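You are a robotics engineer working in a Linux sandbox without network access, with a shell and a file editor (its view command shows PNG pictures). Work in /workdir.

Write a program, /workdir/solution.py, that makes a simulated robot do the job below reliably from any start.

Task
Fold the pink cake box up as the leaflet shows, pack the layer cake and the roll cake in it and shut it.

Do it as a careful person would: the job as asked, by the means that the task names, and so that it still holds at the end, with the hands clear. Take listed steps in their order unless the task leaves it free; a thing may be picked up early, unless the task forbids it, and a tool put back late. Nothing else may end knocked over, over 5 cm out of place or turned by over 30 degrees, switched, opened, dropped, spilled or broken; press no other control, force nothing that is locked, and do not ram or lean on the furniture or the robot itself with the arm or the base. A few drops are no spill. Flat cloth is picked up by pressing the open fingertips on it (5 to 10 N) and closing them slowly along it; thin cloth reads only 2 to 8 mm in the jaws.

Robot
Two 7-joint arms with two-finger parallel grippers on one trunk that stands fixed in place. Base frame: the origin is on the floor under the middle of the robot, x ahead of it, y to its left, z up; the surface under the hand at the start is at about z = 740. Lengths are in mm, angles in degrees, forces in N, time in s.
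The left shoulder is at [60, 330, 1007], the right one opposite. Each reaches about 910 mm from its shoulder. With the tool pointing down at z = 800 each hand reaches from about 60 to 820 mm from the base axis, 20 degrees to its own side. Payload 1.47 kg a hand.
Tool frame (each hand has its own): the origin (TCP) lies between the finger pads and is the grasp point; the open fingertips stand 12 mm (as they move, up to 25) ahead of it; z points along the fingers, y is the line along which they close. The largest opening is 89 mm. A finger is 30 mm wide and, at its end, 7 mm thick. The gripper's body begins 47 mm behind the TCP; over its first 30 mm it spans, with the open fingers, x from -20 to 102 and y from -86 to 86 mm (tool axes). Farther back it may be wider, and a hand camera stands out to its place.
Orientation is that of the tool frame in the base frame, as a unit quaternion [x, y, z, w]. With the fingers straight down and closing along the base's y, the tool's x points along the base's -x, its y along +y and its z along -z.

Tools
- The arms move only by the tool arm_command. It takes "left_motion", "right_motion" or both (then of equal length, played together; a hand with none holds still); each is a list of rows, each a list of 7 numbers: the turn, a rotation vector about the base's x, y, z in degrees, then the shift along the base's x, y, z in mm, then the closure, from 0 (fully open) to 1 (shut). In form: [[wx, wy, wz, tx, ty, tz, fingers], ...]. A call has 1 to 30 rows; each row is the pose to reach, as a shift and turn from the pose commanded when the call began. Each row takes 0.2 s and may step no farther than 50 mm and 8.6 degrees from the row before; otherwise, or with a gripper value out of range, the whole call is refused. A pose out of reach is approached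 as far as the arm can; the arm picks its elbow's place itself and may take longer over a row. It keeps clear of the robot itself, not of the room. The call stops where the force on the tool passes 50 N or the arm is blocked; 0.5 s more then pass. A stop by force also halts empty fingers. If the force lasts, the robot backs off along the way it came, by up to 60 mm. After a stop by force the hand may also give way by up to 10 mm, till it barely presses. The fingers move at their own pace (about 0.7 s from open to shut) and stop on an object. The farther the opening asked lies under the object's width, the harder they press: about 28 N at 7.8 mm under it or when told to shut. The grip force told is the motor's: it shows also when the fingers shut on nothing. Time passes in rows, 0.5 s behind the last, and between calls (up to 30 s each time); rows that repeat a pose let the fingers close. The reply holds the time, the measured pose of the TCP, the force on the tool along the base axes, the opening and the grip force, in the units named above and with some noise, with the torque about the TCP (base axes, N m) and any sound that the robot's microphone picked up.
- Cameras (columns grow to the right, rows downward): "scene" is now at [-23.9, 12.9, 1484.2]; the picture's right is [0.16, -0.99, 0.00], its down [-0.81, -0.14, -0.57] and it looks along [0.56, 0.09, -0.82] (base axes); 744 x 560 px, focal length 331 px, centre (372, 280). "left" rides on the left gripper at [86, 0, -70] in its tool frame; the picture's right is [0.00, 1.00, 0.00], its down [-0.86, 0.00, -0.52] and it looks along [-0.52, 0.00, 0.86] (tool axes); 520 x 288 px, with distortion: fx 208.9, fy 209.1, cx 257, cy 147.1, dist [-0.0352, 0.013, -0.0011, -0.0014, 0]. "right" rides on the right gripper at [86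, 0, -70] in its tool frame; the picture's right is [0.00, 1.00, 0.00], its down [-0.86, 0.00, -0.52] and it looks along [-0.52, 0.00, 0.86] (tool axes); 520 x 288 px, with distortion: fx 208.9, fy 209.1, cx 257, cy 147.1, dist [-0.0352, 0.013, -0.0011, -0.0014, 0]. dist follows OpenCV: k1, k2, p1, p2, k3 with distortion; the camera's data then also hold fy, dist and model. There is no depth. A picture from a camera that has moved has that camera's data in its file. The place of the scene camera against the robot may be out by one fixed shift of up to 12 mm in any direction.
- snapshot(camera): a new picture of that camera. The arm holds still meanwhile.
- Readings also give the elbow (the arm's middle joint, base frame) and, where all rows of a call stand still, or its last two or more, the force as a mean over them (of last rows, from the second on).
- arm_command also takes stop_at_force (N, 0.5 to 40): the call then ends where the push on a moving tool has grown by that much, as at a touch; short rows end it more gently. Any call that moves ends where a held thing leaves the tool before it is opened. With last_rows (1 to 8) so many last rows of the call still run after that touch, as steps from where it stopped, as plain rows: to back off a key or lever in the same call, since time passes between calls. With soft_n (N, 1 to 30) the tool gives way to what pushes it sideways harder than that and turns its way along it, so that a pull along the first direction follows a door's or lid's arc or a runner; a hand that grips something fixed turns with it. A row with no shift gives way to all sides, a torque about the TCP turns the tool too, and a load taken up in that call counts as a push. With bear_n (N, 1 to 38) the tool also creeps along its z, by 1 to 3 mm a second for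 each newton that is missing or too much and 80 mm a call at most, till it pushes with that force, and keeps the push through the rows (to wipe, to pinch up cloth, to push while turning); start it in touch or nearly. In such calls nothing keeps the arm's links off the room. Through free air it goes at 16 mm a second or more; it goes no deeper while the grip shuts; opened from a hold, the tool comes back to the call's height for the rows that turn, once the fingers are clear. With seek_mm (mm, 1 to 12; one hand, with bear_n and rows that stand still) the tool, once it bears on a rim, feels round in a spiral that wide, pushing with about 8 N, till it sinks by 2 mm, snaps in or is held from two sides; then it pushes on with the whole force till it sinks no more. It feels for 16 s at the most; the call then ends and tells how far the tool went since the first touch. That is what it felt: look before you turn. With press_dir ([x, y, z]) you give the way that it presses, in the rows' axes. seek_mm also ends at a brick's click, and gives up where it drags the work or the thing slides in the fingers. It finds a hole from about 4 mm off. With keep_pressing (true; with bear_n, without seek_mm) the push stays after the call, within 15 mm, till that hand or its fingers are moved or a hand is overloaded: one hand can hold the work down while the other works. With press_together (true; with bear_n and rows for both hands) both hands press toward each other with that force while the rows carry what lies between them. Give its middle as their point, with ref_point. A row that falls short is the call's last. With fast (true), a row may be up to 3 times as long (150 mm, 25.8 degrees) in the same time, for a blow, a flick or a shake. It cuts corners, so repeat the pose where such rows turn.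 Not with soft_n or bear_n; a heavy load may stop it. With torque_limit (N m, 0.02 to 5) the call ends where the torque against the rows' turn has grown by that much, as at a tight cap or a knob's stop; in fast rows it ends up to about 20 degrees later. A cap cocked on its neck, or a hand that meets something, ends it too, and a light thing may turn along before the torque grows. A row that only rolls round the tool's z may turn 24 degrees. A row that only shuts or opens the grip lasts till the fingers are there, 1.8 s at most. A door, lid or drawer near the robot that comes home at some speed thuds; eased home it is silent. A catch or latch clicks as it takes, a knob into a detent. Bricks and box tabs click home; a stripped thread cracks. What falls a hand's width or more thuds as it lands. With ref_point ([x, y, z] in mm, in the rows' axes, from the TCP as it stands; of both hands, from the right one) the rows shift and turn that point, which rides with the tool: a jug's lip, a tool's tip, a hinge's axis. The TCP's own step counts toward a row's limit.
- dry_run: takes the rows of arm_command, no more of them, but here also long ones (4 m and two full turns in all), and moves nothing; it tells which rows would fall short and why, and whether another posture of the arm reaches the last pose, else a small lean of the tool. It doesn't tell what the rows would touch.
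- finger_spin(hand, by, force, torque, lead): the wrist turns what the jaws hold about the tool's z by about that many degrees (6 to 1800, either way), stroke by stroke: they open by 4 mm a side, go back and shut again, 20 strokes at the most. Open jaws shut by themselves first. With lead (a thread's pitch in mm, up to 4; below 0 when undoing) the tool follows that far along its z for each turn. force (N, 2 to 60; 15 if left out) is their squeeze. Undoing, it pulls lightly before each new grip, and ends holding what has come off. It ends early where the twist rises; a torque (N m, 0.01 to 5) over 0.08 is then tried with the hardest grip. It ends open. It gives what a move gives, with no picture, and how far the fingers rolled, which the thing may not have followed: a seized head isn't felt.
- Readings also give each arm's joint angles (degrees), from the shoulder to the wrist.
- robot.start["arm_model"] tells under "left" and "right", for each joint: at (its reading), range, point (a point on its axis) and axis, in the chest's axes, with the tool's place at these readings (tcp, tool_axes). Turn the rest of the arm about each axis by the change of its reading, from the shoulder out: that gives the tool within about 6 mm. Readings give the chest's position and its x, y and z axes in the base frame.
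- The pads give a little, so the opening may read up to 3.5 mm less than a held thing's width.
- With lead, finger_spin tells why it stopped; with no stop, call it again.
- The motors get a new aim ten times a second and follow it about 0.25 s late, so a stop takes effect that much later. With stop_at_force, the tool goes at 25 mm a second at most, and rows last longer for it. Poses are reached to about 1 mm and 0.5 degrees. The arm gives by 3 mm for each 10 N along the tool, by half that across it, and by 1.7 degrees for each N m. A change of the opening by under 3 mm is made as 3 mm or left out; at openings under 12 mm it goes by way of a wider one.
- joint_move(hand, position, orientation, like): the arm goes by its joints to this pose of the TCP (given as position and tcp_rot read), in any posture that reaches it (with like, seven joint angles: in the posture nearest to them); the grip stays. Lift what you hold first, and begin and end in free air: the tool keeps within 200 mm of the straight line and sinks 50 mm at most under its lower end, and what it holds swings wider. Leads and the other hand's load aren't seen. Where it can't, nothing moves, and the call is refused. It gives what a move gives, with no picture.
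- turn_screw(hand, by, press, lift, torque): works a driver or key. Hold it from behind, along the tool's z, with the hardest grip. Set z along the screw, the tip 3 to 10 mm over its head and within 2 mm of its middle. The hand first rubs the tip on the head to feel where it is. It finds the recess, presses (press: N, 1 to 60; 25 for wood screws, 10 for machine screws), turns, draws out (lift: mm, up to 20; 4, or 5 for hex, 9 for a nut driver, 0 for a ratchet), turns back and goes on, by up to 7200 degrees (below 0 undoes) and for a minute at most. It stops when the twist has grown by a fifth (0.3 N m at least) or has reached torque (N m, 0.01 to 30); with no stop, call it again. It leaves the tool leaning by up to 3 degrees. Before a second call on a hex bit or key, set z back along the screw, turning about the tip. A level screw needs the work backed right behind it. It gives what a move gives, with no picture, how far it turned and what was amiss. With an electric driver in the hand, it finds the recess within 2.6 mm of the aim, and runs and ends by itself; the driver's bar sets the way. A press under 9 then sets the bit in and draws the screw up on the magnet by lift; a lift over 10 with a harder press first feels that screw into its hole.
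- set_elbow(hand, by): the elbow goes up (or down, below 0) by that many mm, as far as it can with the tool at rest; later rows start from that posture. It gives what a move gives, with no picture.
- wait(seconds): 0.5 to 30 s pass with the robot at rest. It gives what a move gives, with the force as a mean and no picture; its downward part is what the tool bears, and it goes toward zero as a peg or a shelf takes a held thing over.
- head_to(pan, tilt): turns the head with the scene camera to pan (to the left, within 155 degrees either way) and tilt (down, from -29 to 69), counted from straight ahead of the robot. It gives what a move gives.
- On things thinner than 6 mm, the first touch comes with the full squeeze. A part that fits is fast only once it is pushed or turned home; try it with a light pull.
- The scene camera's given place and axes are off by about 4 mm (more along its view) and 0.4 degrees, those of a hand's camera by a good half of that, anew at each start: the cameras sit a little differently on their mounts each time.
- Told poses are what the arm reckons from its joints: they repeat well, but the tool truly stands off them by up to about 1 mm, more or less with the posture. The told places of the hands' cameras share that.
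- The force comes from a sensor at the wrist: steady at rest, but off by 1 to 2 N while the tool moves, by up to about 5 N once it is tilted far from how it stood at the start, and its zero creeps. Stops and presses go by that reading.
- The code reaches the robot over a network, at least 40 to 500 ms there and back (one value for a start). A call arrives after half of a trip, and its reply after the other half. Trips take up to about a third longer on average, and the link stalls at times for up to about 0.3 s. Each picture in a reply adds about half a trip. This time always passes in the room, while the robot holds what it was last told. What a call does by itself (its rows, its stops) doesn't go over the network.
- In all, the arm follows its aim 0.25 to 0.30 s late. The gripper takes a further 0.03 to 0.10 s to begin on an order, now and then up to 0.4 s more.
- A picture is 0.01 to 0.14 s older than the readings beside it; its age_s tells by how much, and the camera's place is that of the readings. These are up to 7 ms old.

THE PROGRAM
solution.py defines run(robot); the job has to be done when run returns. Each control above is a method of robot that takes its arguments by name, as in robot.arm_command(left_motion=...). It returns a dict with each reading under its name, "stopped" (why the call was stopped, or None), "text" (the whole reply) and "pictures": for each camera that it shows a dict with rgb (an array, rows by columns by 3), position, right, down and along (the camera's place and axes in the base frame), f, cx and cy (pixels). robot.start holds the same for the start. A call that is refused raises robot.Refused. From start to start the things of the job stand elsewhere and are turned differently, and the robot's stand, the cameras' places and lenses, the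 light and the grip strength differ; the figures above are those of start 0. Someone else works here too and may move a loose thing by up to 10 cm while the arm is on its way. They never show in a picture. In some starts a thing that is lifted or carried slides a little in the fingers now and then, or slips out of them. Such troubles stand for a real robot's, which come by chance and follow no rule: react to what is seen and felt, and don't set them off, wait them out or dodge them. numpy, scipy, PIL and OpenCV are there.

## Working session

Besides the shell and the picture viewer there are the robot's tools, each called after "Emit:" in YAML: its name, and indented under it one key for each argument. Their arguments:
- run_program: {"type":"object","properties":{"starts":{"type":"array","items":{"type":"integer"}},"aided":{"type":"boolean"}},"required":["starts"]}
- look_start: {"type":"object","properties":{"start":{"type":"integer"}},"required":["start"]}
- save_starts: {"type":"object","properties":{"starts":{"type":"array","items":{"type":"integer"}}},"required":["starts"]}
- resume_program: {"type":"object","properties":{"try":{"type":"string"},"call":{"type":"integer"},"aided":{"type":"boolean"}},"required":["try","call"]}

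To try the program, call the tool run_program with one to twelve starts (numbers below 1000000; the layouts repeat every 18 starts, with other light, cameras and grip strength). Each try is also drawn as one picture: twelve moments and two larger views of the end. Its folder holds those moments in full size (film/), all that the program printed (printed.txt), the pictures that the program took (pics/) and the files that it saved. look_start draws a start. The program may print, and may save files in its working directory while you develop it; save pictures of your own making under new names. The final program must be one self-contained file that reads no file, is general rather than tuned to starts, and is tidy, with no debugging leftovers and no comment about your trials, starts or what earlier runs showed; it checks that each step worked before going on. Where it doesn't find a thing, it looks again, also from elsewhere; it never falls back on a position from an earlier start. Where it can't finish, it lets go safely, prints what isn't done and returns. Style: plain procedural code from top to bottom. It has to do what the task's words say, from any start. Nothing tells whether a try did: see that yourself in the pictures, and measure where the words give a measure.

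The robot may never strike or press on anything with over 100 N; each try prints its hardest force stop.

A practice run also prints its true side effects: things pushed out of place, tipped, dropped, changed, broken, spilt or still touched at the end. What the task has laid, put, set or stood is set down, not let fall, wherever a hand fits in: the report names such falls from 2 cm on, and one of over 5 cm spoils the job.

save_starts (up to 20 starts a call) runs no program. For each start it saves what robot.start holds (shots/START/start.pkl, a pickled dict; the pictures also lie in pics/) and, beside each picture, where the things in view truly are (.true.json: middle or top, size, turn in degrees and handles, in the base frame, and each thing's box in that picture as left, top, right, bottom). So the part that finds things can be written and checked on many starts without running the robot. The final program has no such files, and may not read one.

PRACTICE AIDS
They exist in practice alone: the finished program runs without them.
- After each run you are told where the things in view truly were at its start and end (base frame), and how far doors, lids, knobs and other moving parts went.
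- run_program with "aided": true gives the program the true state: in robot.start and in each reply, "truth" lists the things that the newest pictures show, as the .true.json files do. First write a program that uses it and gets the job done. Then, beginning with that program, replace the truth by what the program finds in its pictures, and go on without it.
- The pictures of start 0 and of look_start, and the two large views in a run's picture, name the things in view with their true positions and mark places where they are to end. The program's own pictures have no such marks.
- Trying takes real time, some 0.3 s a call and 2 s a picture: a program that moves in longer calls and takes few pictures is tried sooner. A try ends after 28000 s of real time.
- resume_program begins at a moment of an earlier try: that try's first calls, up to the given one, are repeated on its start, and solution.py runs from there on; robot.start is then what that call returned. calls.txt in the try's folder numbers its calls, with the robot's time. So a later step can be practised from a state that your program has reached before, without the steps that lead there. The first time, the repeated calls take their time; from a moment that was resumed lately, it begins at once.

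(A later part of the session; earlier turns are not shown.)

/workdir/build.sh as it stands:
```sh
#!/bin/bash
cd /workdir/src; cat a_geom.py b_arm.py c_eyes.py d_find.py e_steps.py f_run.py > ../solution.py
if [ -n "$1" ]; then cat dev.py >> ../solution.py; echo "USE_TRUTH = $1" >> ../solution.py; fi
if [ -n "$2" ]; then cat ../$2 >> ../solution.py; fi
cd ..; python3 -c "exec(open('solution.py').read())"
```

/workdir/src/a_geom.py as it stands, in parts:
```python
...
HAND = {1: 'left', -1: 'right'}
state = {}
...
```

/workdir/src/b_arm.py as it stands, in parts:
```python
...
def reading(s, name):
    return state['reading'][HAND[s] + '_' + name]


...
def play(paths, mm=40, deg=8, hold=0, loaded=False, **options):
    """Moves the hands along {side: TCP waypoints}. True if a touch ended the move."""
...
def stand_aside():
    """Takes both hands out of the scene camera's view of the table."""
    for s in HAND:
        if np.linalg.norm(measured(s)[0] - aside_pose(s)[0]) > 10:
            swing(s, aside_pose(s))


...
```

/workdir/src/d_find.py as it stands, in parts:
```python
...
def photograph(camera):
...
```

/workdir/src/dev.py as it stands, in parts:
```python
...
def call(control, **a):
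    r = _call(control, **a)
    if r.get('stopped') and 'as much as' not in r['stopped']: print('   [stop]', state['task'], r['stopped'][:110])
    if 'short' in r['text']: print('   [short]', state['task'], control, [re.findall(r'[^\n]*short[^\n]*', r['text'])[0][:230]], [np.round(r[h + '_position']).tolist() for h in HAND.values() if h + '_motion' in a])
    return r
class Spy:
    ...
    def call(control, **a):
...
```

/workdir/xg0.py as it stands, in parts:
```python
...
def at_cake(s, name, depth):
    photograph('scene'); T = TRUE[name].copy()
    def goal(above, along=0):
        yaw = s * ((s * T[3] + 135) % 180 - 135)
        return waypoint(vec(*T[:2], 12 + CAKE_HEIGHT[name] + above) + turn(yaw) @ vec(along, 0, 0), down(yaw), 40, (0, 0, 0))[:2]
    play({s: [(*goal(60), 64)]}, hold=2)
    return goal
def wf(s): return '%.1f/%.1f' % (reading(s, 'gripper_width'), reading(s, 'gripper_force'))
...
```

Emit:
run_program:
  starts: [6,24,42,11,29,1,19,37]
  aided: true

```text
start 6: the program ran to its end; ended at 220 s after 149 calls; force stops 0; side effects: layer cake broken; roll cake broken; picture: runs/099_start6/film.png
truly, at the start (base frame, mm): pink cake box middle [547.0, 90.0, 741.0], turned -106.0 degrees; layer cake middle [638.0, 435.0, 769.0], turned -50.0 degrees; pink cake box inside top [550.0, 88.0, 742.0], turned -106.0 degrees; roll cake middle [618.0, -220.0, 769.0], turned -93.0 degrees; pink cake box right inner wall middle [495.0, -90.0, 741.0], turned to 0.0 degrees (shut 90.0, open 0.0); pink cake box right wall top middle [503.0, -61.0, 741.0], turned to 0.0 degrees (shut 90.0, open 0.0); pink cake box left front ear middle [493.0, 232.0, 741.0], turned to -0.0 degrees (shut 90.0, open 0.0); pink cake box right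 outer wall middle [512.0, -31.0, 741.0], turned to 0.0 degrees (shut 90.0, open 0.0); pink cake box right front ear middle [425.0, -2.0, 741.0], turned to -0.0 degrees (shut 90.0, open 0.0); pink cake box left inner wall middle [598.0, 269.0, 741.0], turned to 0.0 degrees (shut 90.0, open 0.0); pink cake box left wall top middle [590.0, 240.0, 741.0], turned to 0.0 degrees (shut 90.0, open 0.0); pink cake box left outer wall middle [581.0, 210.0, 741.0], turned to 0.0 degrees (shut 90.0, open 0.0); red work board middle [618.0, -220.0, 746.0], turned -93.0 degrees; pink cake box right back ear middle [600.0, -53.0, 741.0], turned to 0.0 degrees (shut 90.0, open 0.0); black work board middle [638.0, 435.0, 746.0], turned -50.0 degrees; pink cake box front wall middle [458.0, 115.0, 741.0], turned to 0.0 degrees (shut 90.0, open 0.0)
truly, at the end (base frame, mm): pink cake box middle [547.0, 90.0, 741.0], turned -106.0 degrees; layer cake middle [639.0, 434.0, 769.0], turned -49.0 degrees; pink cake box inside top [550.0, 88.0, 742.0], turned -106.0 degrees; roll cake middle [621.0, -221.0, 769.0], turned -89.0 degrees; pink cake box left front ear middle [493.0, 232.0, 741.0], turned to -0.0 degrees (shut 90.0, open 0.0); black work board middle [638.0, 435.0, 746.0], turned -50.0 degrees; pink cake box left inner wall middle [598.0, 269.0, 741.0], turned to 0.0 degrees (shut 90.0, open 0.0); pink cake box left wall top middle [590.0, 240.0, 741.0], turned to 0.0 degrees (shut 90.0, open 0.0); pink cake box left outer wall middle [581.0, 210.0, 741.0], turned to 0.0 degrees (shut 90.0, open 0.0); pink cake box front wall middle [458.0, 115.0, 741.0], turned to 0.0 degrees (shut 90.0, open 0.0)
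truly, parts that move: pink cake box right inner wall turns from 90 (shut) to 0 (open) degrees: 0 at the start, 0 to 0 on the way, 0 at the end; pink cake box right wall top turns from 90 (shut) to 0 (open) degrees: 0 at the start, 0 to 0 on the way, 0 at the end; pink cake box left front ear turns from 90 (shut) to 0 (open) degrees: -0 at the start, -0 to -0 on the way, -0 at the end; pink cake box right outer wall turns from 90 (shut) to 0 (open) degrees: 0 at the start, 0 to 0 on the way, 0 at the end; pink cake box right front ear turns from 90 (shut) to 0 (open) degrees: -0 at the start, -0 to -0 on the way, -0 at the end; pink cake box left inner wall turns from 90 (shut) to 0 (open) degrees: 0 at the start, 0 to 0 on the way, 0 at the end; pink cake box left wall top turns from 90 (shut) to 0 (open) degrees: 0 at the start, 0 to 0 on the way, 0 at the end; pink cake box left outer wall turns from 90 (shut) to 0 (open) degrees: 0 at the start, 0 to 0 on the way, 0 at the end
base 1.10 [0.4 0.1 0.2 0.2 0.1 0.2 0.2 0.1] shut 22.9 [0.3 0.2 0.2 0.1 0.2 0.2 0.1 0.2] shut 23.0
layer cake AS1(0.8 0.7 0.1)!:1.4/38 A(0.4 -0.5 5.3):5.2/40 A(0.4 -0.2 5.1):4.5/39 A(0.1 0.5 3.7):3.1/37 A(0.2 0.5 3.3)s7!:1.5/35 A(0.4 -0.7 7.7):6.9/39 AS1(0.8 1.0 1.2)!:1.3/32
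roll cake A(0.2 -1.0 6.8):5.6/44 AS1(0.8 0.4 0.6):0.8/37 A(0.4 -4.7 15.8)s1!:0.8/32 A(1.2 1.1 2.8):3.4/32 A(0.4 -0.6 7.0):7.4/37 A(0.9 0.1 5.2):4.7/33 A(0.4 -3.3 18.5)s1!:3.5/32
The box is folded, packed and shut.

start 24: the program ran to its end; ended at 201 s after 149 calls; force stops 0; side effects: layer cake broken; picture: runs/099_start24/film.png
truly, at the start (base frame, mm): pink cake box middle [547.0, 90.0, 741.0], turned -106.0 degrees; layer cake middle [638.0, 435.0, 769.0], turned -50.0 degrees; pink cake box inside top [550.0, 88.0, 742.0], turned -106.0 degrees; roll cake middle [618.0, -220.0, 769.0], turned -93.0 degrees; pink cake box right inner wall middle [495.0, -90.0, 741.0], turned to 0.0 degrees (shut 90.0, open 0.0); pink cake box right wall top middle [503.0, -61.0, 741.0], turned to 0.0 degrees (shut 90.0, open 0.0); pink cake box right outer wall middle [512.0, -31.0, 741.0], turned to 0.0 degrees (shut 90.0, open 0.0); pink cake box right front ear middle [425.0, -2.0, 741.0], turned to -0.0 degrees (shut 90.0, open 0.0); pink cake box right back ear middle [600.0, -53.0, 741.0], turned to 0.0 degrees (shut 90.0, open 0.0); red work board middle [618.0, -220.0, 746.0], turned -93.0 degrees; pink cake box front wall middle [458.0, 115.0, 741.0], turned to 0.0 degrees (shut 90.0, open 0.0); pink cake box left front ear middle [493.0, 232.0, 741.0], turned to -0.0 degrees (shut 90.0, open 0.0); pink cake box back wall middle [635.0, 64.0, 741.0], turned to -0.0 degrees (shut 90.0, open 0.0); pink cake box right lid wing middle [695.0, -67.0, 741.0], turned to 0.0 degrees (shut 90.0, open 0.0); pink cake box left outer wall middle [581.0, 210.0, 741.0], turned to 0.0 degrees (shut 90.0, open 0.0); pink cake box left wall top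 middle [590.0, 240.0, 741.0], turned to 0.0 degrees (shut 90.0, open 0.0)
truly, at the end (base frame, mm): pink cake box middle [547.0, 90.0, 741.0], turned -106.0 degrees; layer cake middle [641.0, 437.0, 769.0], turned -51.0 degrees; pink cake box inside top [550.0, 88.0, 742.0], turned -106.0 degrees; roll cake middle [617.0, -224.0, 769.0], turned -94.0 degrees; pink cake box left front ear middle [493.0, 232.0, 741.0], turned to -0.0 degrees (shut 90.0, open 0.0); black work board middle [638.0, 435.0, 746.0], turned -50.0 degrees; pink cake box left inner wall middle [598.0, 269.0, 741.0], turned to 0.0 degrees (shut 90.0, open 0.0); pink cake box left wall top middle [590.0, 240.0, 741.0], turned to 0.0 degrees (shut 90.0, open 0.0); pink cake box left outer wall middle [581.0, 210.0, 741.0], turned to 0.0 degrees (shut 90.0, open 0.0); pink cake box front wall middle [458.0, 115.0, 741.0], turned to 0.0 degrees (shut 90.0, open 0.0)
truly, parts that move: pink cake box right inner wall turns from 90 (shut) to 0 (open) degrees: 0 at the start, 0 to 0 on the way, 0 at the end; pink cake box right wall top turns from 90 (shut) to 0 (open) degrees: 0 at the start, 0 to 0 on the way, 0 at the end; pink cake box right outer wall turns from 90 (shut) to 0 (open) degrees: 0 at the start, 0 to 0 on the way, 0 at the end; pink cake box right front ear turns from 90 (shut) to 0 (open) degrees: -0 at the start, -0 to -0 on the way, -0 at the end; pink cake box right back ear turns from 90 (shut) to 0 (open) degrees: 0 at the start, 0 to 0 on the way, 0 at the end; pink cake box front wall turns from 90 (shut) to 0 (open) degrees: 0 at the start, 0 to 0 on the way, 0 at the end; pink cake box left front ear turns from 90 (shut) to 0 (open) degrees: -0 at the start, -0 to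 -0 on the way, -0 at the end; pink cake box back wall turns from 90 (shut) to 0 (open) degrees: -0 at the start, -0 to -0 on the way, -0 at the end
base 0.90 [0.4 0.2 0.4 0.3 0.2 0.3 0.2 0.2] shut 22.8 [0.4 0.2 0.2 0.2 0.2 0.2 0.3 0.2] shut 23.1
layer cake A(0.5 1.2 3.6):3.3/42 A(0.2 1.5 3.6):3.1/42 A(0.2 1.2 3.3):3.0/42 A(0.2 1.5 3.1)s7!:2.8/41 A(0.2 1.5 3.2)s4s1!:1.3/38 A(0.2 0.5 4.9):4.0/38 A(1.1 0.5 2.0)!:3.1/37
roll cake A(0.2 1.2 3.0):3.0/42 A(0.2 1.2 2.6):2.4/40 A(0.2 1.5 2.5):3.1/42 A(0.4 1.5 2.6):3.0/42 A(0.2 1.5 3.1):2.8/41 A(0.7 1.2 3.2):3.2/42 A(0.2 1.2 2.9):2.8/41
The box is folded, packed and shut.

start 42: the program ran to its end; ended at 177 s after 149 calls; force stops 0; side effects: layer cake broken; picture: runs/099_start42/film.png
truly, at the start (base frame, mm): pink cake box middle [547.0, 90.0, 741.0], turned -106.0 degrees; layer cake middle [638.0, 435.0, 769.0], turned -50.0 degrees; pink cake box inside top [550.0, 88.0, 742.0], turned -106.0 degrees; roll cake middle [618.0, -220.0, 769.0], turned -93.0 degrees
truly, at the end (base frame, mm): pink cake box middle [547.0, 90.0, 741.0], turned -106.0 degrees; layer cake middle [635.0, 435.0, 769.0], turned -48.0 degrees; pink cake box inside top [550.0, 88.0, 742.0], turned -106.0 degrees; pink cake box left front ear middle [493.0, 232.0, 741.0], turned to -0.0 degrees (shut 90.0, open 0.0); black work board middle [638.0, 435.0, 746.0], turned -50.0 degrees; pink cake box left inner wall middle [598.0, 269.0, 741.0], turned to 0.0 degrees (shut 90.0, open 0.0); pink cake box left wall top middle [590.0, 240.0, 741.0], turned to 0.0 degrees (shut 90.0, open 0.0); pink cake box left outer wall middle [581.0, 210.0, 741.0], turned to 0.0 degrees (shut 90.0, open 0.0); pink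 cake box front wall middle [458.0, 115.0, 741.0], turned to 0.0 degrees (shut 90.0, open 0.0)
truly, parts that move: pink cake box left front ear turns from 90 (shut) to 0 (open) degrees: -0 at the start, -0 to -0 on the way, -0 at the end; pink cake box left inner wall turns from 90 (shut) to 0 (open) degrees: 0 at the start, 0 to 0 on the way, 0 at the end; pink cake box left wall top turns from 90 (shut) to 0 (open) degrees: 0 at the start, 0 to 0 on the way, 0 at the end; pink cake box left outer wall turns from 90 (shut) to 0 (open) degrees: 0 at the start, 0 to 0 on the way, 0 at the end; pink cake box front wall turns from 90 (shut) to 0 (open) degrees: 0 at the start, 0 to 0 on the way, 0 at the end; pink cake box left back ear turns from 90 (shut) to 0 (open) degrees: 0 at the start, 0 to 0 on the way, 0 at the end; pink cake box left lid wing turns from 90 (shut) to 0 (open) degrees: 0 at the start, 0 to 0 on the way, 0 at the end; pink cake box back wall turns from 90 (shut) to 0 (open) degrees: -0 at the start, -0 to -0 on the way, -0 at the end
base 0.80 [0.4 0.2 0.2 0.2 0.2 0.2 0.2 0.2] shut 22.2 [0.4 0.2 0.2 0.2 0.2 0.2 0.2 0.2] shut 22.6
layer cake A(0.2 1.0 3.3):3.1/41 A(0.2 1.5 2.9):3.0/41 A(0.2 1.5 3.3):2.8/41 A(0.2 1.5 3.9):2.6/41 A(0.2 1.5 3.5):3.1/42 A(0.2 1.5 3.5)s7!:0.4/36 A(0.4 1.2 3.3):3.2/37
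roll cake A(0.2 1.0 2.8):3.0/41 A(0.2 1.0 3.2):2.7/41 A(0.2 1.5 2.9):2.9/41 A(0.2 1.5 2.4):2.5/41 A(0.3 1.5 3.0):3.1/41 A(0.2 1.5 2.2):2.9/41 A(0.2 1.0 3.2):2.7/41
The box is folded, packed and shut.

start 11: the program ran to its end; ended at 176 s after 149 calls; force stops 0; side effects: layer cake broken; roll cake broken; picture: runs/099_start11/film.png
truly, at the start (base frame, mm): pink cake box middle [448.0, -61.0, 741.0], turned -58.0 degrees; layer cake middle [550.0, 293.0, 769.0], turned 99.0 degrees; pink cake box inside top [451.0, -59.0, 742.0], turned -58.0 degrees; roll cake middle [561.0, -373.0, 769.0], turned 14.0 degrees; pink cake box left back ear middle [461.0, 91.0, 741.0], turned to 0.0 degrees (shut 90.0, open 0.0); pink cake box left lid wing middle [548.0, 131.0, 741.0], turned to 0.0 degrees (shut 90.0, open 0.0); pink cake box left outer wall middle [382.0, 45.0, 741.0], turned to 0.0 degrees (shut 90.0, open 0.0); pink cake box right front ear middle [435.0, -212.0, 741.0], turned to -0.0 degrees (shut 90.0, open 0.0); pink cake box left wall top middle [365.0, 72.0, 741.0], turned to 0.0 degrees (shut 90.0, open 0.0); pink cake box back wall middle [526.0, -12.0, 741.0], turned to -0.0 degrees (shut 90.0, open 0.0); pink cake box left inner wall middle [349.0, 98.0, 741.0], turned to 0.0 degrees (shut 90.0, open 0.0); pink cake box lid middle [604.0, 37.0, 741.0], turned to 0.0 degrees (shut 90.0, open 0.0); pink cake box right inner wall middle [547.0, -219.0, 741.0], turned to 0.0 degrees (shut 90.0, open 0.0); pink cake box right wall top middle [530.0, -193.0, 741.0], turned to 0.0 degrees (shut 90.0, open 0.0); pink cake box right outer wall middle [514.0, -167.0, 741.0], turned to 0.0 degrees (shut 90.0, open 0.0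); red work board middle [561.0, -373.0, 746.0], turned 14.0 degrees
truly, at the end (base frame, mm): pink cake box middle [448.0, -61.0, 741.0], turned -58.0 degrees; layer cake middle [548.0, 293.0, 769.0], turned 99.0 degrees; pink cake box inside top [451.0, -59.0, 742.0], turned -58.0 degrees; roll cake middle [564.0, -379.0, 769.0], turned 12.0 degrees; red work board middle [561.0, -373.0, 746.0], turned 14.0 degrees; pink cake box right front ear middle [435.0, -212.0, 741.0], turned to -0.0 degrees (shut 90.0, open 0.0); black work board middle [550.0, 293.0, 746.0], turned 99.0 degrees; pink cake box right inner wall middle [547.0, -219.0, 741.0], turned to 0.0 degrees (shut 90.0, open 0.0); pink cake box right wall top middle [530.0, -193.0, 741.0], turned to 0.0 degrees (shut 90.0, open 0.0); pink cake box front wall middle [369.0, -109.0, 741.0], turned to 0.0 degrees (shut 90.0, open 0.0); pink cake box right outer wall middle [514.0, -167.0, 741.0], turned to 0.0 degrees (shut 90.0, open 0.0); pink cake box left inner wall middle [349.0, 98.0, 741.0], turned to 0.0 degrees (shut 90.0, open 0.0)
truly, parts that move: pink cake box left back ear turns from 90 (shut) to 0 (open) degrees: 0 at the start, 0 to 0 on the way, 0 at the end; pink cake box left lid wing turns from 90 (shut) to 0 (open) degrees: 0 at the start, 0 to 0 on the way, 0 at the end; pink cake box left outer wall turns from 90 (shut) to 0 (open) degrees: 0 at the start, 0 to 0 on the way, 0 at the end; pink cake box right front ear turns from 90 (shut) to 0 (open) degrees: -0 at the start, -0 to -0 on the way, -0 at the end; pink cake box left wall top turns from 90 (shut) to 0 (open) degrees: 0 at the start, 0 to 0 on the way, 0 at the end; pink cake box back wall turns from 90 (shut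) to 0 (open) degrees: -0 at the start, -0 to -0 on the way, -0 at the end; pink cake box left inner wall turns from 90 (shut) to 0 (open) degrees: 0 at the start, 0 to 0 on the way, 0 at the end; pink cake box lid turns from 90 (shut) to 0 (open) degrees: 0 at the start, 0 to 0 on the way, 0 at the end
base 0.80 [0.4 0.2 0.2 0.3 0.2 0.2 0.2 0.2] shut 22.6 [0.4 0.2 0.2 0.2 0.2 0.2 0.2 0.3] shut 22.0
layer cake A(0.6 1.0 3.1):3.2/42 A(0.4 -0.2 5.0):5.0/43 A(0.2 1.0 3.2):3.1/41 A(0.2 1.0 3.2):3.3/42 A(0.5 1.0 4.2):2.8/41 A(0.5 -0.2 0.1)s1!:1.0/37 A(0.2 1.4 3.4):3.3/38
roll cake A(0.2 1.0 3.5):2.9/41 A(0.2 -1.0 5.6):5.5/43 A(0.2 -1.8 19.7)s2!:1.1/37 A(0.4 1.2 4.5):4.2/39 A(0.9 1.2 2.9):4.2/39 AS1(0.9 0.8 3.3):2.0/35 A(0.2 1.3 3.8):3.7/36
The box is folded, packed and shut.

start 29: the program ran to its end; ended at 179 s after 149 calls; force stops 0; side effects: none; picture: runs/099_start29/film.png
truly, at the start (base frame, mm): pink cake box middle [448.0, -61.0, 741.0], turned -58.0 degrees; layer cake middle [550.0, 293.0, 769.0], turned 99.0 degrees; pink cake box inside top [451.0, -59.0, 742.0], turned -58.0 degrees; roll cake middle [561.0, -373.0, 769.0], turned 14.0 degrees; pink cake box left back ear middle [461.0, 91.0, 741.0], turned to 0.0 degrees (shut 90.0, open 0.0); pink cake box right front ear middle [435.0, -212.0, 741.0], turned to -0.0 degrees (shut 90.0, open 0.0); pink cake box left inner wall middle [349.0, 98.0, 741.0], turned to 0.0 degrees (shut 90.0, open 0.0); pink cake box left wall top middle [365.0, 72.0, 741.0], turned to 0.0 degrees (shut 90.0, open 0.0); pink cake box left lid wing middle [548.0, 131.0, 741.0], turned to 0.0 degrees (shut 90.0, open 0.0); pink cake box right outer wall middle [514.0, -167.0, 741.0], turned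 to 0.0 degrees (shut 90.0, open 0.0); pink cake box front wall middle [369.0, -109.0, 741.0], turned to 0.0 degrees (shut 90.0, open 0.0); pink cake box left outer wall middle [382.0, 45.0, 741.0], turned to 0.0 degrees (shut 90.0, open 0.0); pink cake box right wall top middle [530.0, -193.0, 741.0], turned to 0.0 degrees (shut 90.0, open 0.0); pink cake box right inner wall middle [547.0, -219.0, 741.0], turned to 0.0 degrees (shut 90.0, open 0.0); black work board middle [550.0, 293.0, 746.0], turned 99.0 degrees; pink cake box back wall middle [526.0, -12.0, 741.0], turned to -0.0 degrees (shut 90.0, open 0.0)
truly, at the end (base frame, mm): pink cake box middle [448.0, -61.0, 741.0], turned -58.0 degrees; layer cake middle [551.0, 293.0, 769.0], turned 96.0 degrees; pink cake box inside top [451.0, -59.0, 742.0], turned -58.0 degrees; roll cake middle [563.0, -377.0, 769.0], turned 16.0 degrees; red work board middle [561.0, -373.0, 746.0], turned 14.0 degrees; pink cake box right front ear middle [435.0, -212.0, 741.0], turned to -0.0 degrees (shut 90.0, open 0.0); black work board middle [550.0, 293.0, 746.0], turned 99.0 degrees; pink cake box right inner wall middle [547.0, -219.0, 741.0], turned to 0.0 degrees (shut 90.0, open 0.0); pink cake box right wall top middle [530.0, -193.0, 741.0], turned to 0.0 degrees (shut 90.0, open 0.0); pink cake box front wall middle [369.0, -109.0, 741.0], turned to 0.0 degrees (shut 90.0, open 0.0); pink cake box right outer wall middle [514.0, -167.0, 741.0], turned to 0.0 degrees (shut 90.0, open 0.0); pink cake box left inner wall middle [349.0, 98.0, 741.0], turned to 0.0 degrees (shut 90.0, open 0.0)
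truly, parts that move: pink cake box left back ear turns from 90 (shut) to 0 (open) degrees: 0 at the start, 0 to 0 on the way, 0 at the end; pink cake box right front ear turns from 90 (shut) to 0 (open) degrees: -0 at the start, -0 to -0 on the way, -0 at the end; pink cake box left inner wall turns from 90 (shut) to 0 (open) degrees: 0 at the start, 0 to 0 on the way, 0 at the end; pink cake box left wall top turns from 90 (shut) to 0 (open) degrees: 0 at the start, 0 to 0 on the way, 0 at the end; pink cake box left lid wing turns from 90 (shut) to 0 (open) degrees: 0 at the start, 0 to 0 on the way, 0 at the end; pink cake box right outer wall turns from 90 (shut) to 0 (open) degrees: 0 at the start, 0 to 0 on the way, 0 at the end; pink cake box front wall turns from 90 (shut) to 0 (open) degrees: 0 at the start, 0 to 0 on the way, 0 at the end; pink cake box left outer wall turns from 90 (shut) to 0 (open) degrees: 0 at the start, 0 to 0 on the way, 0 at the end
base 0.80 [0.4 0.3 0.2 0.4 0.3 0.2 0.4 0.3] shut 22.4 [0.4 0.2 0.2 0.3 0.2 0.2 0.2 0.2] shut 22.7
layer cake A(0.2 1.2 3.4):2.9/41 A(0.2 1.2 3.4):3.1/42 A(0.2 1.2 3.5):2.6/41 A(0.5 1.2 3.5):3.2/42 A(0.2 1.6 3.3):3.1/42 A(0.3 1.6 3.0):2.7/41 A(0.2 1.6 3.2):2.9/41
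roll cake A(0.3 1.2 3.0):2.7/41 A(0.2 1.2 3.2):2.7/41 A(0.2 1.2 2.8):3.1/42 A(0.2 1.2 3.3):2.9/41 A(0.2 1.2 2.6):2.7/41 A(0.3 1.2 2.8):2.7/41 A(0.2 1.6 2.2):2.7/41
The box is folded, packed and shut.

start 1: the program ran to its end; ended at 187 s after 149 calls; force stops 0; side effects: none; picture: runs/099_start1/film.png
truly, at the start (base frame, mm): pink cake box middle [550.0, -13.0, 741.0], turned -92.0 degrees; layer cake middle [731.0, 365.0, 769.0], turned -19.0 degrees; pink cake box inside top [554.0, -13.0, 742.0], turned -92.0 degrees; roll cake middle [679.0, -310.0, 769.0], turned -159.0 degrees
truly, at the end (base frame, mm): pink cake box middle [550.0, -13.0, 741.0], turned -92.0 degrees; pink cake box left front ear middle [464.0, 112.0, 741.0], turned to -0.0 degrees (shut 90.0, open 0.0); pink cake box left inner wall middle [557.0, 174.0, 741.0], turned to 0.0 degrees (shut 90.0, open 0.0)
truly, parts that move: pink cake box left front ear turns from 90 (shut) to 0 (open) degrees: -0 at the start, -0 to -0 on the way, -0 at the end; pink cake box left inner wall turns from 90 (shut) to 0 (open) degrees: 0 at the start, 0 to 0 on the way, 0 at the end; pink cake box right inner wall turns from 90 (shut) to 0 (open) degrees: 0 at the start, 0 to 0 on the way, 0 at the end; pink cake box right front ear turns from 90 (shut) to 0 (open) degrees: -0 at the start, -0 to -0 on the way, -0 at the end; pink cake box right wall top turns from 90 (shut) to 0 (open) degrees: 0 at the start, 0 to 0 on the way, 0 at the end; pink cake box left back ear turns from 90 (shut) to 0 (open) degrees: 0 at the start, 0 to 0 on the way, 0 at the end; pink cake box left lid wing turns from 90 (shut) to 0 (open) degrees: 0 at the start, 0 to 0 on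 the way, 0 at the end; pink cake box left wall top turns from 90 (shut) to 0 (open) degrees: 0 at the start, 0 to 0 on the way, 0 at the end
base 0.85 [0.3 0.3 0.2 0.3 0.3 0.1 0.3 0.1] shut 22.6 [0.5 0.1 0.3 0.2 0.1 0.3 0.1 0.4] shut 22.4
layer cake A(0.1 1.2 3.3):3.0/41 A(0.4 1.5 3.0):3.1/42 A(0.1 1.2 3.0):2.8/41 A(0.1 1.5 2.9):2.6/41 A(0.1 1.5 3.9):2.9/41 A(0.3 1.5 3.5):2.7/41 A(0.1 1.5 3.0):2.5/41
roll cake A(0.2 1.2 3.1):2.8/41 A(0.2 1.2 3.2):2.7/41 A(0.1 1.2 3.3):2.8/41 A(0.2 1.2 3.2):2.8/41 A(0.2 1.2 2.9):3.0/42 A(0.2 1.2 3.0):2.4/41 A(0.1 1.5 2.3):3.1/42
The box is folded, packed and shut.

start 19: the program ran to its end; ended at 203 s after 149 calls; force stops 0; side effects: none; picture: runs/099_start19/film.png
truly, at the start (base frame, mm): pink cake box middle [550.0, -13.0, 741.0], turned -92.0 degrees; layer cake middle [731.0, 365.0, 769.0], turned -19.0 degrees; pink cake box inside top [554.0, -13.0, 742.0], turned -92.0 degrees; roll cake middle [679.0, -310.0, 769.0], turned -159.0 degrees
truly, at the end (base frame, mm): layer cake middle [732.0, 363.0, 769.0], turned -18.0 degrees
truly, parts that move: pink cake box left front ear turns from 90 (shut) to 0 (open) degrees: -0 at the start, -0 to -0 on the way, -0 at the end; pink cake box left inner wall turns from 90 (shut) to 0 (open) degrees: 0 at the start, 0 to 0 on the way, 0 at the end; pink cake box right inner wall turns from 90 (shut) to 0 (open) degrees: 0 at the start, 0 to 0 on the way, 0 at the end; pink cake box right front ear turns from 90 (shut) to 0 (open) degrees: -0 at the start, -0 to -0 on the way, -0 at the end; pink cake box right wall top turns from 90 (shut) to 0 (open) degrees: 0 at the start, 0 to 0 on the way, 0 at the end; pink cake box left back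 ear turns from 90 (shut) to 0 (open) degrees: 0 at the start, 0 to 0 on the way, 0 at the end; pink cake box left lid wing turns from 90 (shut) to 0 (open) degrees: 0 at the start, 0 to 0 on the way, 0 at the end; pink cake box left wall top turns from 90 (shut) to 0 (open) degrees: 0 at the start, 0 to 0 on the way, 0 at the end
base 1.00 [0.7 0.2 0.2 0.1 0.2 0.1 0.2 0.1] shut 19.1 [0.4 0.1 0.3 0.2 0.2 0.1 0.2 0.1] shut 19.5
layer cake A(0.4 1.6 3.0):2.7/41 A(0.2 1.6 3.1):2.5/41 A(0.2 1.6 3.1):2.7/41 A(0.2 1.9 2.3):2.6/41 A(0.2 1.2 3.8):3.4/42 A(0.3 1.6 3.1):2.7/41 A(0.2 1.6 3.3):2.7/41
roll cake A(0.2 1.6 2.6):3.3/42 A(0.2 1.6 2.5):2.6/41 A(0.2 1.6 3.1):2.5/41 A(0.2 1.6 3.1):2.5/41 A(0.2 1.6 2.0):2.5/41 A(0.2 1.6 2.5):2.5/41 A(0.1 1.2 3.1):3.3/42
The box is folded, packed and shut.

start 37: the program ran to its end; ended at 209 s after 149 calls; force stops 0; side effects: none; picture: runs/099_start37/film.png
truly, at the start (base frame, mm): pink cake box middle [550.0, -13.0, 741.0], turned -92.0 degrees; layer cake middle [731.0, 365.0, 769.0], turned -19.0 degrees; pink cake box inside top [554.0, -13.0, 742.0], turned -92.0 degrees; roll cake middle [679.0, -310.0, 769.0], turned -159.0 degrees; red work board middle [679.0, -310.0, 746.0], turned -159.0 degrees; pink cake box right inner wall middle [542.0, -200.0, 741.0], turned to 0.0 degrees (shut 90.0, open 0.0); pink cake box right wall top middle [544.0, -169.0, 741.0], turned to 0.0 degrees (shut 90.0, open 0.0); pink cake box right outer wall middle [545.0, -138.0, 741.0], turned to 0.0 degrees (shut 90.0, open 0.0); pink cake box right back ear middle [636.0, -138.0, 741.0], turned to 0.0 degrees (shut 90.0, open 0.0); pink cake box right front ear middle [454.0, -131.0, 741.0], turned to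 -0.0 degrees (shut 90.0, open 0.0); pink cake box right lid wing middle [732.0, -129.0, 741.0], turned to 0.0 degrees (shut 90.0, open 0.0); pink cake box back wall middle [642.0, -16.0, 741.0], turned to -0.0 degrees (shut 90.0, open 0.0); pink cake box front wall middle [458.0, -9.0, 741.0], turned to 0.0 degrees (shut 90.0, open 0.0); pink cake box lid middle [734.0, -20.0, 741.0], turned to 0.0 degrees (shut 90.0, open 0.0); pink cake box tuck flap middle [822.0, -24.0, 741.0], turned to -0.0 degrees (shut 90.0, open 0.0)
truly, at the end (base frame, mm): pink cake box middle [550.0, -13.0, 741.0], turned -92.0 degrees; layer cake middle [732.0, 369.0, 769.0], turned -23.0 degrees; pink cake box inside top [554.0, -13.0, 742.0], turned -92.0 degrees; pink cake box left front ear middle [464.0, 112.0, 741.0], turned to -0.0 degrees (shut 90.0, open 0.0); pink cake box left inner wall middle [557.0, 174.0, 741.0], turned to 0.0 degrees (shut 90.0, open 0.0)
truly, parts that move: pink cake box right inner wall turns from 90 (shut) to 0 (open) degrees: 0 at the start, 0 to 0 on the way, 0 at the end; pink cake box right wall top turns from 90 (shut) to 0 (open) degrees: 0 at the start, 0 to 0 on the way, 0 at the end; pink cake box right outer wall turns from 90 (shut) to 0 (open) degrees: 0 at the start, 0 to 0 on the way, 0 at the end; pink cake box right back ear turns from 90 (shut) to 0 (open) degrees: 0 at the start, 0 to 0 on the way, 0 at the end; pink cake box right front ear turns from 90 (shut) to 0 (open) degrees: -0 at the start, -0 to -0 on the way, -0 at the end; pink cake box right lid wing turns from 90 (shut) to 0 (open) degrees: 0 at the start, 0 to 0 on the way, 0 at the end; pink cake box back wall turns from 90 (shut) to 0 (open) degrees: -0 at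 the start, -0 to -0 on the way, -0 at the end; pink cake box front wall turns from 90 (shut) to 0 (open) degrees: 0 at the start, 0 to 0 on the way, 0 at the end
base 1.00 [0.3 0.3 0.2 0.2 0.2 0.2 0.2 0.2] shut 22.2 [0.4 0.2 0.6 0.2 0.2 0.1 0.3 0.3] shut 23.0
layer cake A(0.3 1.0 3.6):2.9/41 A(0.2 1.0 2.2):2.9/41 A(0.3 1.0 2.6):3.0/41 A(0.2 1.7 2.6):3.0/41 A(0.2 1.7 3.3):2.8/41 A(0.2 1.7 2.7):2.9/41 A(0.4 1.7 3.1):3.0/41
roll cake A(0.2 1.0 2.8):3.2/42 A(0.2 1.0 2.9):2.6/41 A(0.2 1.0 3.0):3.1/41 A(0.2 1.0 2.9):2.9/41 A(0.2 1.0 3.0):3.0/41 A(0.1 1.0 2.7):3.0/41 A(0.2 1.0 2.3):2.8/41
The box is folded, packed and shut.
```

```bash
cd /workdir && tail -32 runs/093_start6/solution.py; cat runs/093_start6/dev.txt | cut -c1-900;  cat runs/093_start11/dev.txt | cut -c1-900; for r in 088_start7 089_start7 090_start7; do echo == $r; tail -n 25 runs/$r/solution.py | cut -c1-200; cat runs/$r/dev.txt runs/$r/printed.txt 2>/dev/null | cut -c1-260 | head -30; done
```

```text
        c = next(x for x in t if x['name'] == name); yaw = s * ((s * c['yaw'] + 135) % 180 - 135)
        P = vec(*c['centre'][:2], 12 + CAKE_HEIGHT[name] - depth) + turn(yaw) @ vec(0, rng.uniform(-1.5, 1.5), 0)
        p, R, _ = waypoint(P, down(yaw + rng.uniform(-1.5, 1.5)), 40, (0, 0, 0))
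        play({s: [(p, R, 50)]}, hold=2, mm=25)
        S, w = way(s, w0); resync(s)
        S += rawv(s, [(w, 5), (w, 10), (w, 15)] + [(w, 15)] * 4).lower(); ws = []
        for j in range(3):
            ws.append((reading(s, 'gripper_width'), reading(s, 'gripper_force')))
            if j < 2: S += rawv(s, [(w, 0)]).lower()
        t = state['reading']['truth']; t = t.get('things', t) if isinstance(t, dict) else t
        up = next(x for x in t if x['name'] == name)['centre'][2] - c['centre'][2]
        W, F = np.mean(ws, 0); est = W + F / 0.6
        out.append('%s%s%s:%.1f/%.0f' % (k, S, '' if up > 11 else '!', F, est))
        if adapt and est < w0 - 1.6: w0 = est + 0.5
        resync(s); _call('arm_command', **{HAND[s] + '_motion': [[0, 0, 0, *((p - state[s][0]) * f).tolist(), 1 - w / 89] for f in (0.4, 0.7, 0.95)]})
        raw(s, [(50, 0)]); resync(s); state[s] = (*state[s][:2], 50)
      if w0 < 31: break
    print(name, ' '.join(out))
    shift(s, vec(0, 0, 80), 56)
def direct(d): return lambda s, w0: (rawv(s, [(w0 - d, -0.5)] * 8), w0 - d)
def eased(d, z): return lambda s, w0: (rawv(s, [(w0 - d, z)] + [(w0 - d + 1.4, -0.5)] * 7), w0 - d + 1.4)
def slide(d):
    def way(s, w0):
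        p, R, _ = state[s]; w = w0 - d
        play({s: [(p + (0, 0, 35), R, 50)]}); play({s: [(p + (0, 0, 35), R, 22)]}, hold=1); play({s: [(p + (0, 0, 35), R, w)]}, hold=1)
        return rawv(s, [(w, -3 * k) for k in range(1, 13)] + [(w, -36)] * 6), w
    return way
def pack_and_shut():
  for s, name, depth in ((1, 'layer cake', 25), (-1, 'roll cake', 22)):
    trial_series(s, name, depth, dict(H=eased(6.5, -0.5), I=eased(6.5, -3)), 10)
    trial_series(s, name, depth, dict(J=slide(6.5)), 10)
  stand_aside(); call('head_to', pan=150, tilt=-20)
layer cake H:4.4/43 I:2.4/40 Hs3!:1.6/39 I:3.2/39 H:4.4/40 I:2.5/38 H:2.7/38 I!:0.8/36 HS4:3.0/37 I:3.0/37 H:6.2/40 I:2.8/36 H:6.7/41 I!:1.9/33 H!:1.7/32 I!:1.3/31 Hs7!:3.2/33 I:2.6/30 H!:3.3/31 I:2.1/30
layer cake J!:0.0/36 J!:0.1/30
roll cake H!:0.1/37 I:4.7/40 H:5.5/41 I:2.8/38 H:0.6/35 I:1.9/33 H:5.6/37 I:4.4/35 H:1.7/32 Is7:3.2/33 H:7.2/37 I:3.0/33 H:6.4/36 I:2.8/32 H:7.0/37 I:1.5/30
roll cake J!:0.1/36 J!:0.0/30
The box is folded, packed and shut.
layer cake H!:1.7/40 I:2.6/39 H:3.2/40 I:4.4/41 H:3.1/40 I:2.3/39 H!:1.0/37 I:2.0/36 H!:2.6/37 I!:2.4/36 H:3.0/36 I:2.4/36 H:3.2/37 I!:2.4/35 H:2.4/34 I!:1.3/32 H:6.1/37 I:2.9/33 H:2.5/33 I!:3.8/32
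layer cake J!:0.0/35 J!:0.1/31 J!:0.1/26
roll cake H:4.1/42 I:1.3/39 H:3.5/40 I:2.6/39 H:3.7/40 I:1.1/37 H:3.3/38 I:2.5/38 H:6.0/41 I:3.0/38 H:5.5/40 I:5.1/40 H:5.7/41 I:1.2/35 H:7.1/41 I:2.6/35 H:6.7/40 I:5.5/39 H:7.0/41 Is3s1!:2.4/35
roll cake J!:0.0/36 J:2.3/34 J!:3.0/34 J!:2.9/33 J!:3.0/34 Js7!:2.0/32 Js7!:0.8/28
The box is folded, packed and shut.
== 088_start7
  for s, name, depth in ((1, 'layer cake', 25), (-1, 'roll cake', 22)):
    goal = at_cake(s, name, depth); w = 38.0
    play({s: [(*goal(-depth), 64)]}, mm=25)
    res = {k: [] for k in 'abcdefg'}; ws = []
    for n in range(12):
      for k in res:
        def to(o, along=0): play({s: [(*goal(-depth, along), o)]}, hold=3)
        hold = [(w, 0.5)] * 9
        if k == 'e': call('wait', seconds=1.5); resync(s); rows = hold
        else: to(w + 10, -4 if k == 'b' else 0)
        if k == 'a': rows = hold
        if k == 'b': rows = [(w, 4)] + [(w, 4 + 0.1 * i) for i in range(8)]
        if k == 'c': to(w + 3.3); call('wait', seconds=1); rows = hold
        if k == 'd': to(w - 3.3); call('wait', seconds=1); rows = hold
        if k == 'f': rows = [(w + 6.6, 0.5), (w + 3.3, 0.5)] + hold
        if k == 'g': rows = [(w - 3.3, 0.5)] + hold
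        t = state['reading']['time_s']; S = rawx(s, rows); t = state['reading']['time_s'] - t - 0.2 * len(rows); resync(s)
        F = reading(s, 'gripper_force')
        res[k].append(('S' + S if S else '%.1f' % t) + ':%.1f' % F)
        if not S and k in 'ace': w += 0.5 * np.clip(F - 1.4, -1, 1)
      ws.append(round(w, 1))
    print(name, ws)
    for k in res: print(' ', k, ' '.join(res[k]))
    play({s: [(*goal(-depth), 56)]}, hold=3); play({s: [(*goal(60), 56)]})
  stand_aside(); call('head_to', pan=150, tilt=-20)
   [stop] find the things stopped in row 4 (left hand): the held thing left the tool; the commanded pose is now the measured one
   [stop] find the things stopped in row 1 (left hand): the held thing left the tool; the commanded pose is now the measured one
layer cake [np.float64(38.0), np.float64(37.8), np.float64(37.8), np.float64(37.0), np.float64(36.1), np.float64(35.0), np.float64(34.7), np.float64(34.4), np.float64(34.0), np.float64(34.5), np.float64(34.1), np.float64(34.0)]
  a 0.8:1.5 S5:0.6 0.8:1.6 1.0:0.6 0.8:0.4 0.8:0.4 S5:4.4 0.8:1.2 S4:1.1 0.7:2.0 0.8:0.8 0.8:2.1
  b 0.6:1.9 1.2:1.3 0.6:2.5 S8:0.1 0.6:0.3 S9:1.9 0.6:2.6 S7:0.3 S5:2.1 0.6:2.4 0.6:1.5 S4:1.0
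  c 0.8:2.0 S4:2.1 S5:0.8 0.6:1.5 0.6:1.7 0.6:0.9 0.6:1.6 0.6:1.5 S6:0.1 0.6:1.8 S6:3.2 S6:0.4
  d 0.6:0.3 0.6:0.8 0.6:0.7 0.6:0.9 0.6:0.2 0.5:0.6 1.5:0.1 0.6:1.1 0.6:1.1 0.6:0.2 0.6:0.7 0.6:1.2
  e 0.6:0.7 0.6:1.0 0.6:1.3 0.6:0.1 0.6:0.2 0.6:0.6 0.6:0.7 0.6:0.9 0.6:0.6 0.6:1.4 0.6:1.2 0.5:0.4
  f S8:3.5 0.6:1.8 0.6:2.2 0.7:1.0 0.6:0.8 0.6:1.4 0.6:1.8 0.6:1.3 0.6:1.6 0.6:1.7 0.6:2.1 0.7:2.3
  g 1.4:1.4 1.0:1.0 1.3:0.7 0.8:0.2 1.3:0.6 1.0:1.5 0.8:0.3 1.3:0.1 0.8:3.4 0.8:2.8 0.8:3.6 1.3:1.3
   [stop] find the things stopped in row 4 (right hand): the held thing left the tool; the commanded pose is now the measured one
   [stop] find the things stopped in row 4 (right hand): the held thing left the tool; the commanded pose is now the measured one
roll cake [np.float64(38.1), np.float64(37.4), np.float64(36.6), np.float64(36.4), np.float64(35.4), np.float64(34.9), np.float64(34.4), np.float64(33.8), np.float64(32.8), np.float64(32.2), np.float64(31.4), np.float64(30.9)]
  a 0.8:1.4 S5:1.6 S4:0.1 0.8:1.2 0.8:0.5 0.8:1.2 1.0:1.4 0.8:1.2 0.8:0.3 0.8:0.8 0.8:0.6 1.0:0.9
  b S9:1.8 0.6:1.0 0.5:1.5 S7:0.8 S6:0.1 0.5:0.8 S7:0.2 S7:0.0 S6:2.2 S7:0.3 0.6:1.5 0.6:1.5
  c 0.8:2.1 0.6:0.7 0.6:0.6 0.6:1.7 S6:0.1 S6:0.2 S5:2.0 0.6:1.3 0.6:1.3 0.6:1.7 S6:0.1 0.6:1.5
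  d 0.6:1.1 0.6:1.3 0.6:0.6 0.6:0.3 0.6:0.1 0.6:0.7 0.6:0.5 0.5:0.4 0.6:0.0 0.6:0.6 0.6:0.2 0.6:0.9
  e 0.6:0.9 0.6:0.6 0.5:0.7 0.6:0.8 0.6:0.2 0.6:0.7 0.6:0.1 0.6:0.0 0.6:0.3 0.6:0.7 0.6:0.2 0.6:0.9
  f 0.5:1.5 0.6:1.2 0.9:1.1 0.6:1.4 0.6:0.5 0.6:0.9 S8:0.8 S8:0.1 S7:0.0 0.5:0.8 0.5:0.8 0.7:1.5
  g 0.8:0.6 1.3:1.1 0.8:0.6 1.3:1.0 0.8:0.6 0.8:2.7 0.8:0.3 1.0:0.1 0.7:0.3 1.4:0.2 0.8:0.6 1.2:3.0
The box is folded, packed and shut.
The box is folded, packed and shut.
== 089_start7
    photograph('scene'); T = TRUE[name].copy()
    def goal(above, along=0):
        yaw = s * ((s * T[3] + 135) % 180 - 135)
        return waypoint(vec(*T[:2], 12 + CAKE_HEIGHT[name] + above) + turn(yaw) @ vec(along, 0, 0), down(yaw), 40, (0, 0, 0))[:2]
    play({s: [(*goal(60), 64)]}, hold=2)
    return goal
def wf(s): return '%.1f/%.1f' % (reading(s, 'gripper_width'), reading(s, 'gripper_force'))
def pack_and_shut():
  s = 1; R = state['robot']
  for control, a in (('dry_run', dict(left_motion=[[0, 0, 0, 0, 0, 0, 0.5]])), ('set_elbow', dict(hand='right', by=0)), ('set_elbow', dict(hand='right', by=1)), ('head_to', dict(pan=0, tilt=57)), ('wa
    t = _call('wait', seconds=0.5)['time_s']
    try:
        for k in range(3): r = getattr(R, control)(**a)
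        print(control, 'left_gripper_width' in r, r['text'][:60].replace('\n', ' '), '%.2f' % ((_call('wait', seconds=0.5)['time_s'] - t - 0.6) / 3))
    except Exception as e: print(control, 'refused', str(e)[:80])
  for d in (0.6, 1, 1.4, 1.8, 2.2, 2.6, 3, 3.4, -0.6, -1, -1.4, -1.8, -2.2, -2.6, -3, -3.4):
    raw(s, [(50, 0)]); raw(s, [(40, 0)]); out = 'd %.1f %s' % (d, wf(s)); t = state['reading']['time_s']
    raw(s, [(40 - d, 0)]); out += ' -> (%.1f) %s' % (state['reading']['time_s'] - t, wf(s))
    for k in range(3): call('wait', seconds=0.5); out += ' ' + wf(s)
    raw(s, [(40 - d, 0)]); out += ' again ' + wf(s)
    print(out)
  raw(s, [(50, 0)]); out = 'ramp'
  for k in range(1, 15): raw(s, [(50 - 0.5 * k, 0)]); out += ' %.1f:%s' % (50 - 0.5 * k, wf(s))
  print(out)
  call('head_to', pan=150, tilt=-20)
dry_run False every row is in reach 0.20
set_elbow True time_s: 15.0 left_position: [310.0, 439.9, 1000.3] left_tcp_ 1.03
set_elbow True time_s: 19.8 left_position: [310.0, 439.9, 1000.3] left_tcp_ 1.03
head_to True time_s: 25.0 left_position: [310.0, 439.9, 1000.3] left_tcp_ 1.20
wait True time_s: 30.3 left_position: [310.0, 439.9, 1000.3] left_tcp_ 1.23
arm_command True time_s: 35.4 left_position: [310.0, 439.9, 1000.3] left_tcp_ 1.13
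d 0.6 40.1/0.0 -> (0.8) 40.1/0.0 40.1/0.0 40.1/0.0 40.1/0.0 again 40.1/0.1
d 1.0 40.1/0.1 -> (0.8) 40.1/0.1 40.1/0.1 40.1/0.0 40.1/0.0 again 40.1/0.0
d 1.4 40.1/0.0 -> (0.8) 40.1/0.0 40.1/0.1 40.1/0.0 40.1/0.1 again 40.1/0.0
d 1.8 40.1/0.1 -> (0.8) 36.7/0.0 36.7/0.1 36.7/0.0 36.7/0.0 again 36.7/0.1
d 2.2 40.1/0.0 -> (1.3) 36.7/0.1 36.7/0.0 36.7/0.0 36.7/0.1 again 36.7/0.1
d 2.6 40.1/0.0 -> (0.8) 36.7/0.1 36.7/0.0 36.7/0.1 36.7/0.0 again 36.7/0.2
d 3.0 40.1/0.2 -> (1.3) 36.7/0.0 36.7/0.1 36.7/0.0 36.7/0.1 again 36.7/0.1
d 3.4 40.1/0.1 -> (1.3) 36.7/0.1 36.7/0.0 36.7/0.1 36.7/0.2 again 36.7/0.1
d -0.6 40.1/0.0 -> (0.8) 40.1/0.0 40.1/0.0 40.1/0.0 40.1/0.0 again 40.1/0.1
d -1.0 40.1/0.1 -> (0.8) 40.1/0.1 40.1/0.1 40.1/0.0 40.1/0.1 again 40.1/0.0
d -1.4 40.1/0.0 -> (0.8) 40.1/0.1 40.1/0.1 40.1/0.1 40.1/0.1 again 40.1/0.0
d -1.8 40.1/0.0 -> (1.3) 42.7/0.1 42.7/0.0 42.7/0.0 42.7/0.1 again 42.7/0.1
d -2.2 40.1/0.0 -> (1.4) 42.7/0.0 42.7/0.1 42.7/0.1 42.7/0.1 again 42.7/0.0
d -2.6 40.1/0.1 -> (1.3) 42.7/0.0 42.7/0.0 42.7/0.1 42.7/0.1 again 42.7/0.1
d -3.0 40.1/0.2 -> (1.3) 42.7/0.1 42.7/0.1 42.7/0.0 42.7/0.1 again 42.7/0.0
d -3.4 40.1/0.2 -> (1.3) 42.7/0.1 42.7/0.1 42.7/0.1 42.7/0.2 again 42.7/0.1
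ramp 49.5:49.9/0.1 49.0:49.9/0.1 48.5:49.9/0.0 48.0:46.8/0.1 47.5:46.8/0.1 47.0:46.8/0.1 46.5:46.8/0.2 46.0:46.8/0.1 45.5:46.8/0.0 45.0:43.9/0.0 44.5:43.9/0.0 44.0:43.9/0.2 43.5:43.9/0.1 43.0:43.9/0.0
The box is folded, packed and shut.
The box is folded, packed and shut.
== 090_start7
        yaw = s * ((s * T[3] + 135) % 180 - 135)
        return waypoint(vec(*T[:2], 12 + CAKE_HEIGHT[name] + above) + turn(yaw) @ vec(along, 0, 0), down(yaw), 40, (0, 0, 0))[:2]
    play({s: [(*goal(60), 64)]}, hold=2)
    return goal
def wf(s): return '%.1f/%.1f' % (reading(s, 'gripper_width'), reading(s, 'gripper_force'))
def rawx(s, rows):
    x = state[s][1][:, 0]
    r = _call('arm_command', **{HAND[s] + '_motion': [[0, 0, 0, *(x * d).tolist(), 1 - o / 89] for o, d in rows]})
    return re.search(r'row (\d+)', r['stopped']).group(1) if r['stopped'] else ''
def pack_and_shut():
    s, name, depth = 1, 'layer cake', 25; R = state['robot'].robot; out = []
    goal = at_cake(s, name, depth)
    def snap(): p = R.snapshot(camera='left')['pictures']['left']; return p['rgb'][170:, 150:370].copy(), p.get('age_s')
    for o in (30, 33, 36, 39, 42, 45, 48):
        play({s: [(*goal(60), o + 10)]}, hold=2); play({s: [(*goal(60), o)]}, hold=2); out.append(('cal', reading(s, 'gripper_width'), [snap()]))
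    play({s: [(*goal(60), 64)]}); play({s: [(*goal(-depth), 64)]}, mm=25)
    for w in [38] * 9 + [35] * 9:
        play({s: [(*goal(-depth, -4), 48)]}, hold=3); t = state['reading']['time_s']
        S = rawx(s, [(w, 4)]); a = '%s %.1f %s' % (S, state['reading']['time_s'] - t, wf(s))
        pics = [snap() for _ in range(8)]
        call('wait', seconds=0.5); resync(s); a += ' ... %.1f %s' % (state['reading']['time_s'] - t, wf(s))
        out.append((w, a, pics)); print(w, a)
    pickle.dump(out, open('frames.pkl', 'wb'))
    play({s: [(*goal(-depth), 56)]}, hold=3); play({s: [(*goal(60), 56)]})
    call('head_to', pan=150, tilt=-20)
38 1 1.1 38.9/1.6 ... 2.9 38.4/1.6
38  0.8 38.4/3.1 ... 2.6 38.4/2.8
38  1.3 37.9/2.4 ... 3.1 37.9/2.7
38  1.4 38.9/1.5 ... 3.2 38.9/1.4
38  1.3 38.4/2.0 ... 3.2 38.4/1.9
38  0.8 37.9/3.7 ... 2.6 37.9/2.8
38  1.3 38.9/2.4 ... 3.1 38.9/2.2
38  0.8 38.9/2.3 ... 2.6 38.4/1.2
38  1.3 37.9/2.7 ... 3.1 37.9/2.8
35  1.3 36.5/3.4 ... 3.1 36.5/4.0
35  1.3 36.5/4.2 ... 3.1 36.7/4.0
35  1.3 36.0/3.7 ... 3.1 36.0/3.1
35  1.3 36.5/4.0 ... 3.1 36.5/3.5
35  1.3 35.5/3.8 ... 3.2 35.5/4.5
35  1.3 36.0/4.2 ... 3.1 36.0/3.9
35  1.4 36.5/4.2 ... 3.2 36.5/3.5
35  1.6 36.5/2.7 ... 3.4 36.0/3.8
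35  1.3 36.5/3.5 ... 3.1 36.5/3.6
The box is folded, packed and shut.
The box is folded, packed and shut.
```

```bash
cd /workdir && cat > xg.py <<'EOF'
exec(open('/workdir/xg0.py').read())
print = builtins.print
def cake_true(name):
    t = state['reading']['truth']; t = t.get('things', t) if isinstance(t, dict) else t
    return next(x for x in t if x['name'] == name)
def fz(s): return np.round(np.array(reading(s, 'force')) - state['f0'], 1)
def pack_and_shut():
  for s, name in ((1, 'layer cake'), (-1, 'roll cake')):
    goal = at_cake(s, name, 0)
    play({s: [(*goal(6), 36.5)]}, hold=4); call('wait', seconds=2); state['f0'] = np.array(reading(s, 'force')); photograph(HAND[s])
    out = []
    for d in list(range(0, 12)) + list(range(12, 27, 2)):
        play({s: [(*goal(-d), 36.5)]}, hold=2); out.append('%d:%s %.1f' % (d, wf(s), fz(s)[2]))
        if d in (4, 8): photograph(HAND[s])
        if fz(s)[2] > 12: break
    print(name, ' | '.join(out)); photograph(HAND[s])
    play({s: [(*goal(10), 36.5)]}, hold=2, mm=10); call('wait', seconds=3); c = cake_true(name); print('lifted', wf(s), fz(s), c['centre'], c['size'], c['tilt'])
    call('wait', seconds=10); c = cake_true(name); print('lifted', wf(s), fz(s), c['centre'], c['size'], c['tilt']); photograph(HAND[s])
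    play({s: [(*goal(-24), 36.5)]}, hold=2, mm=10); play({s: [(*goal(-24), 50)]}, hold=3); play({s: [(*goal(30), 50)]}); photograph(HAND[s])
  stand_aside(); call('head_to', pan=150, tilt=-20); photograph('scene')
EOF
./build.sh False xg.py
```

```text
(no output)
```

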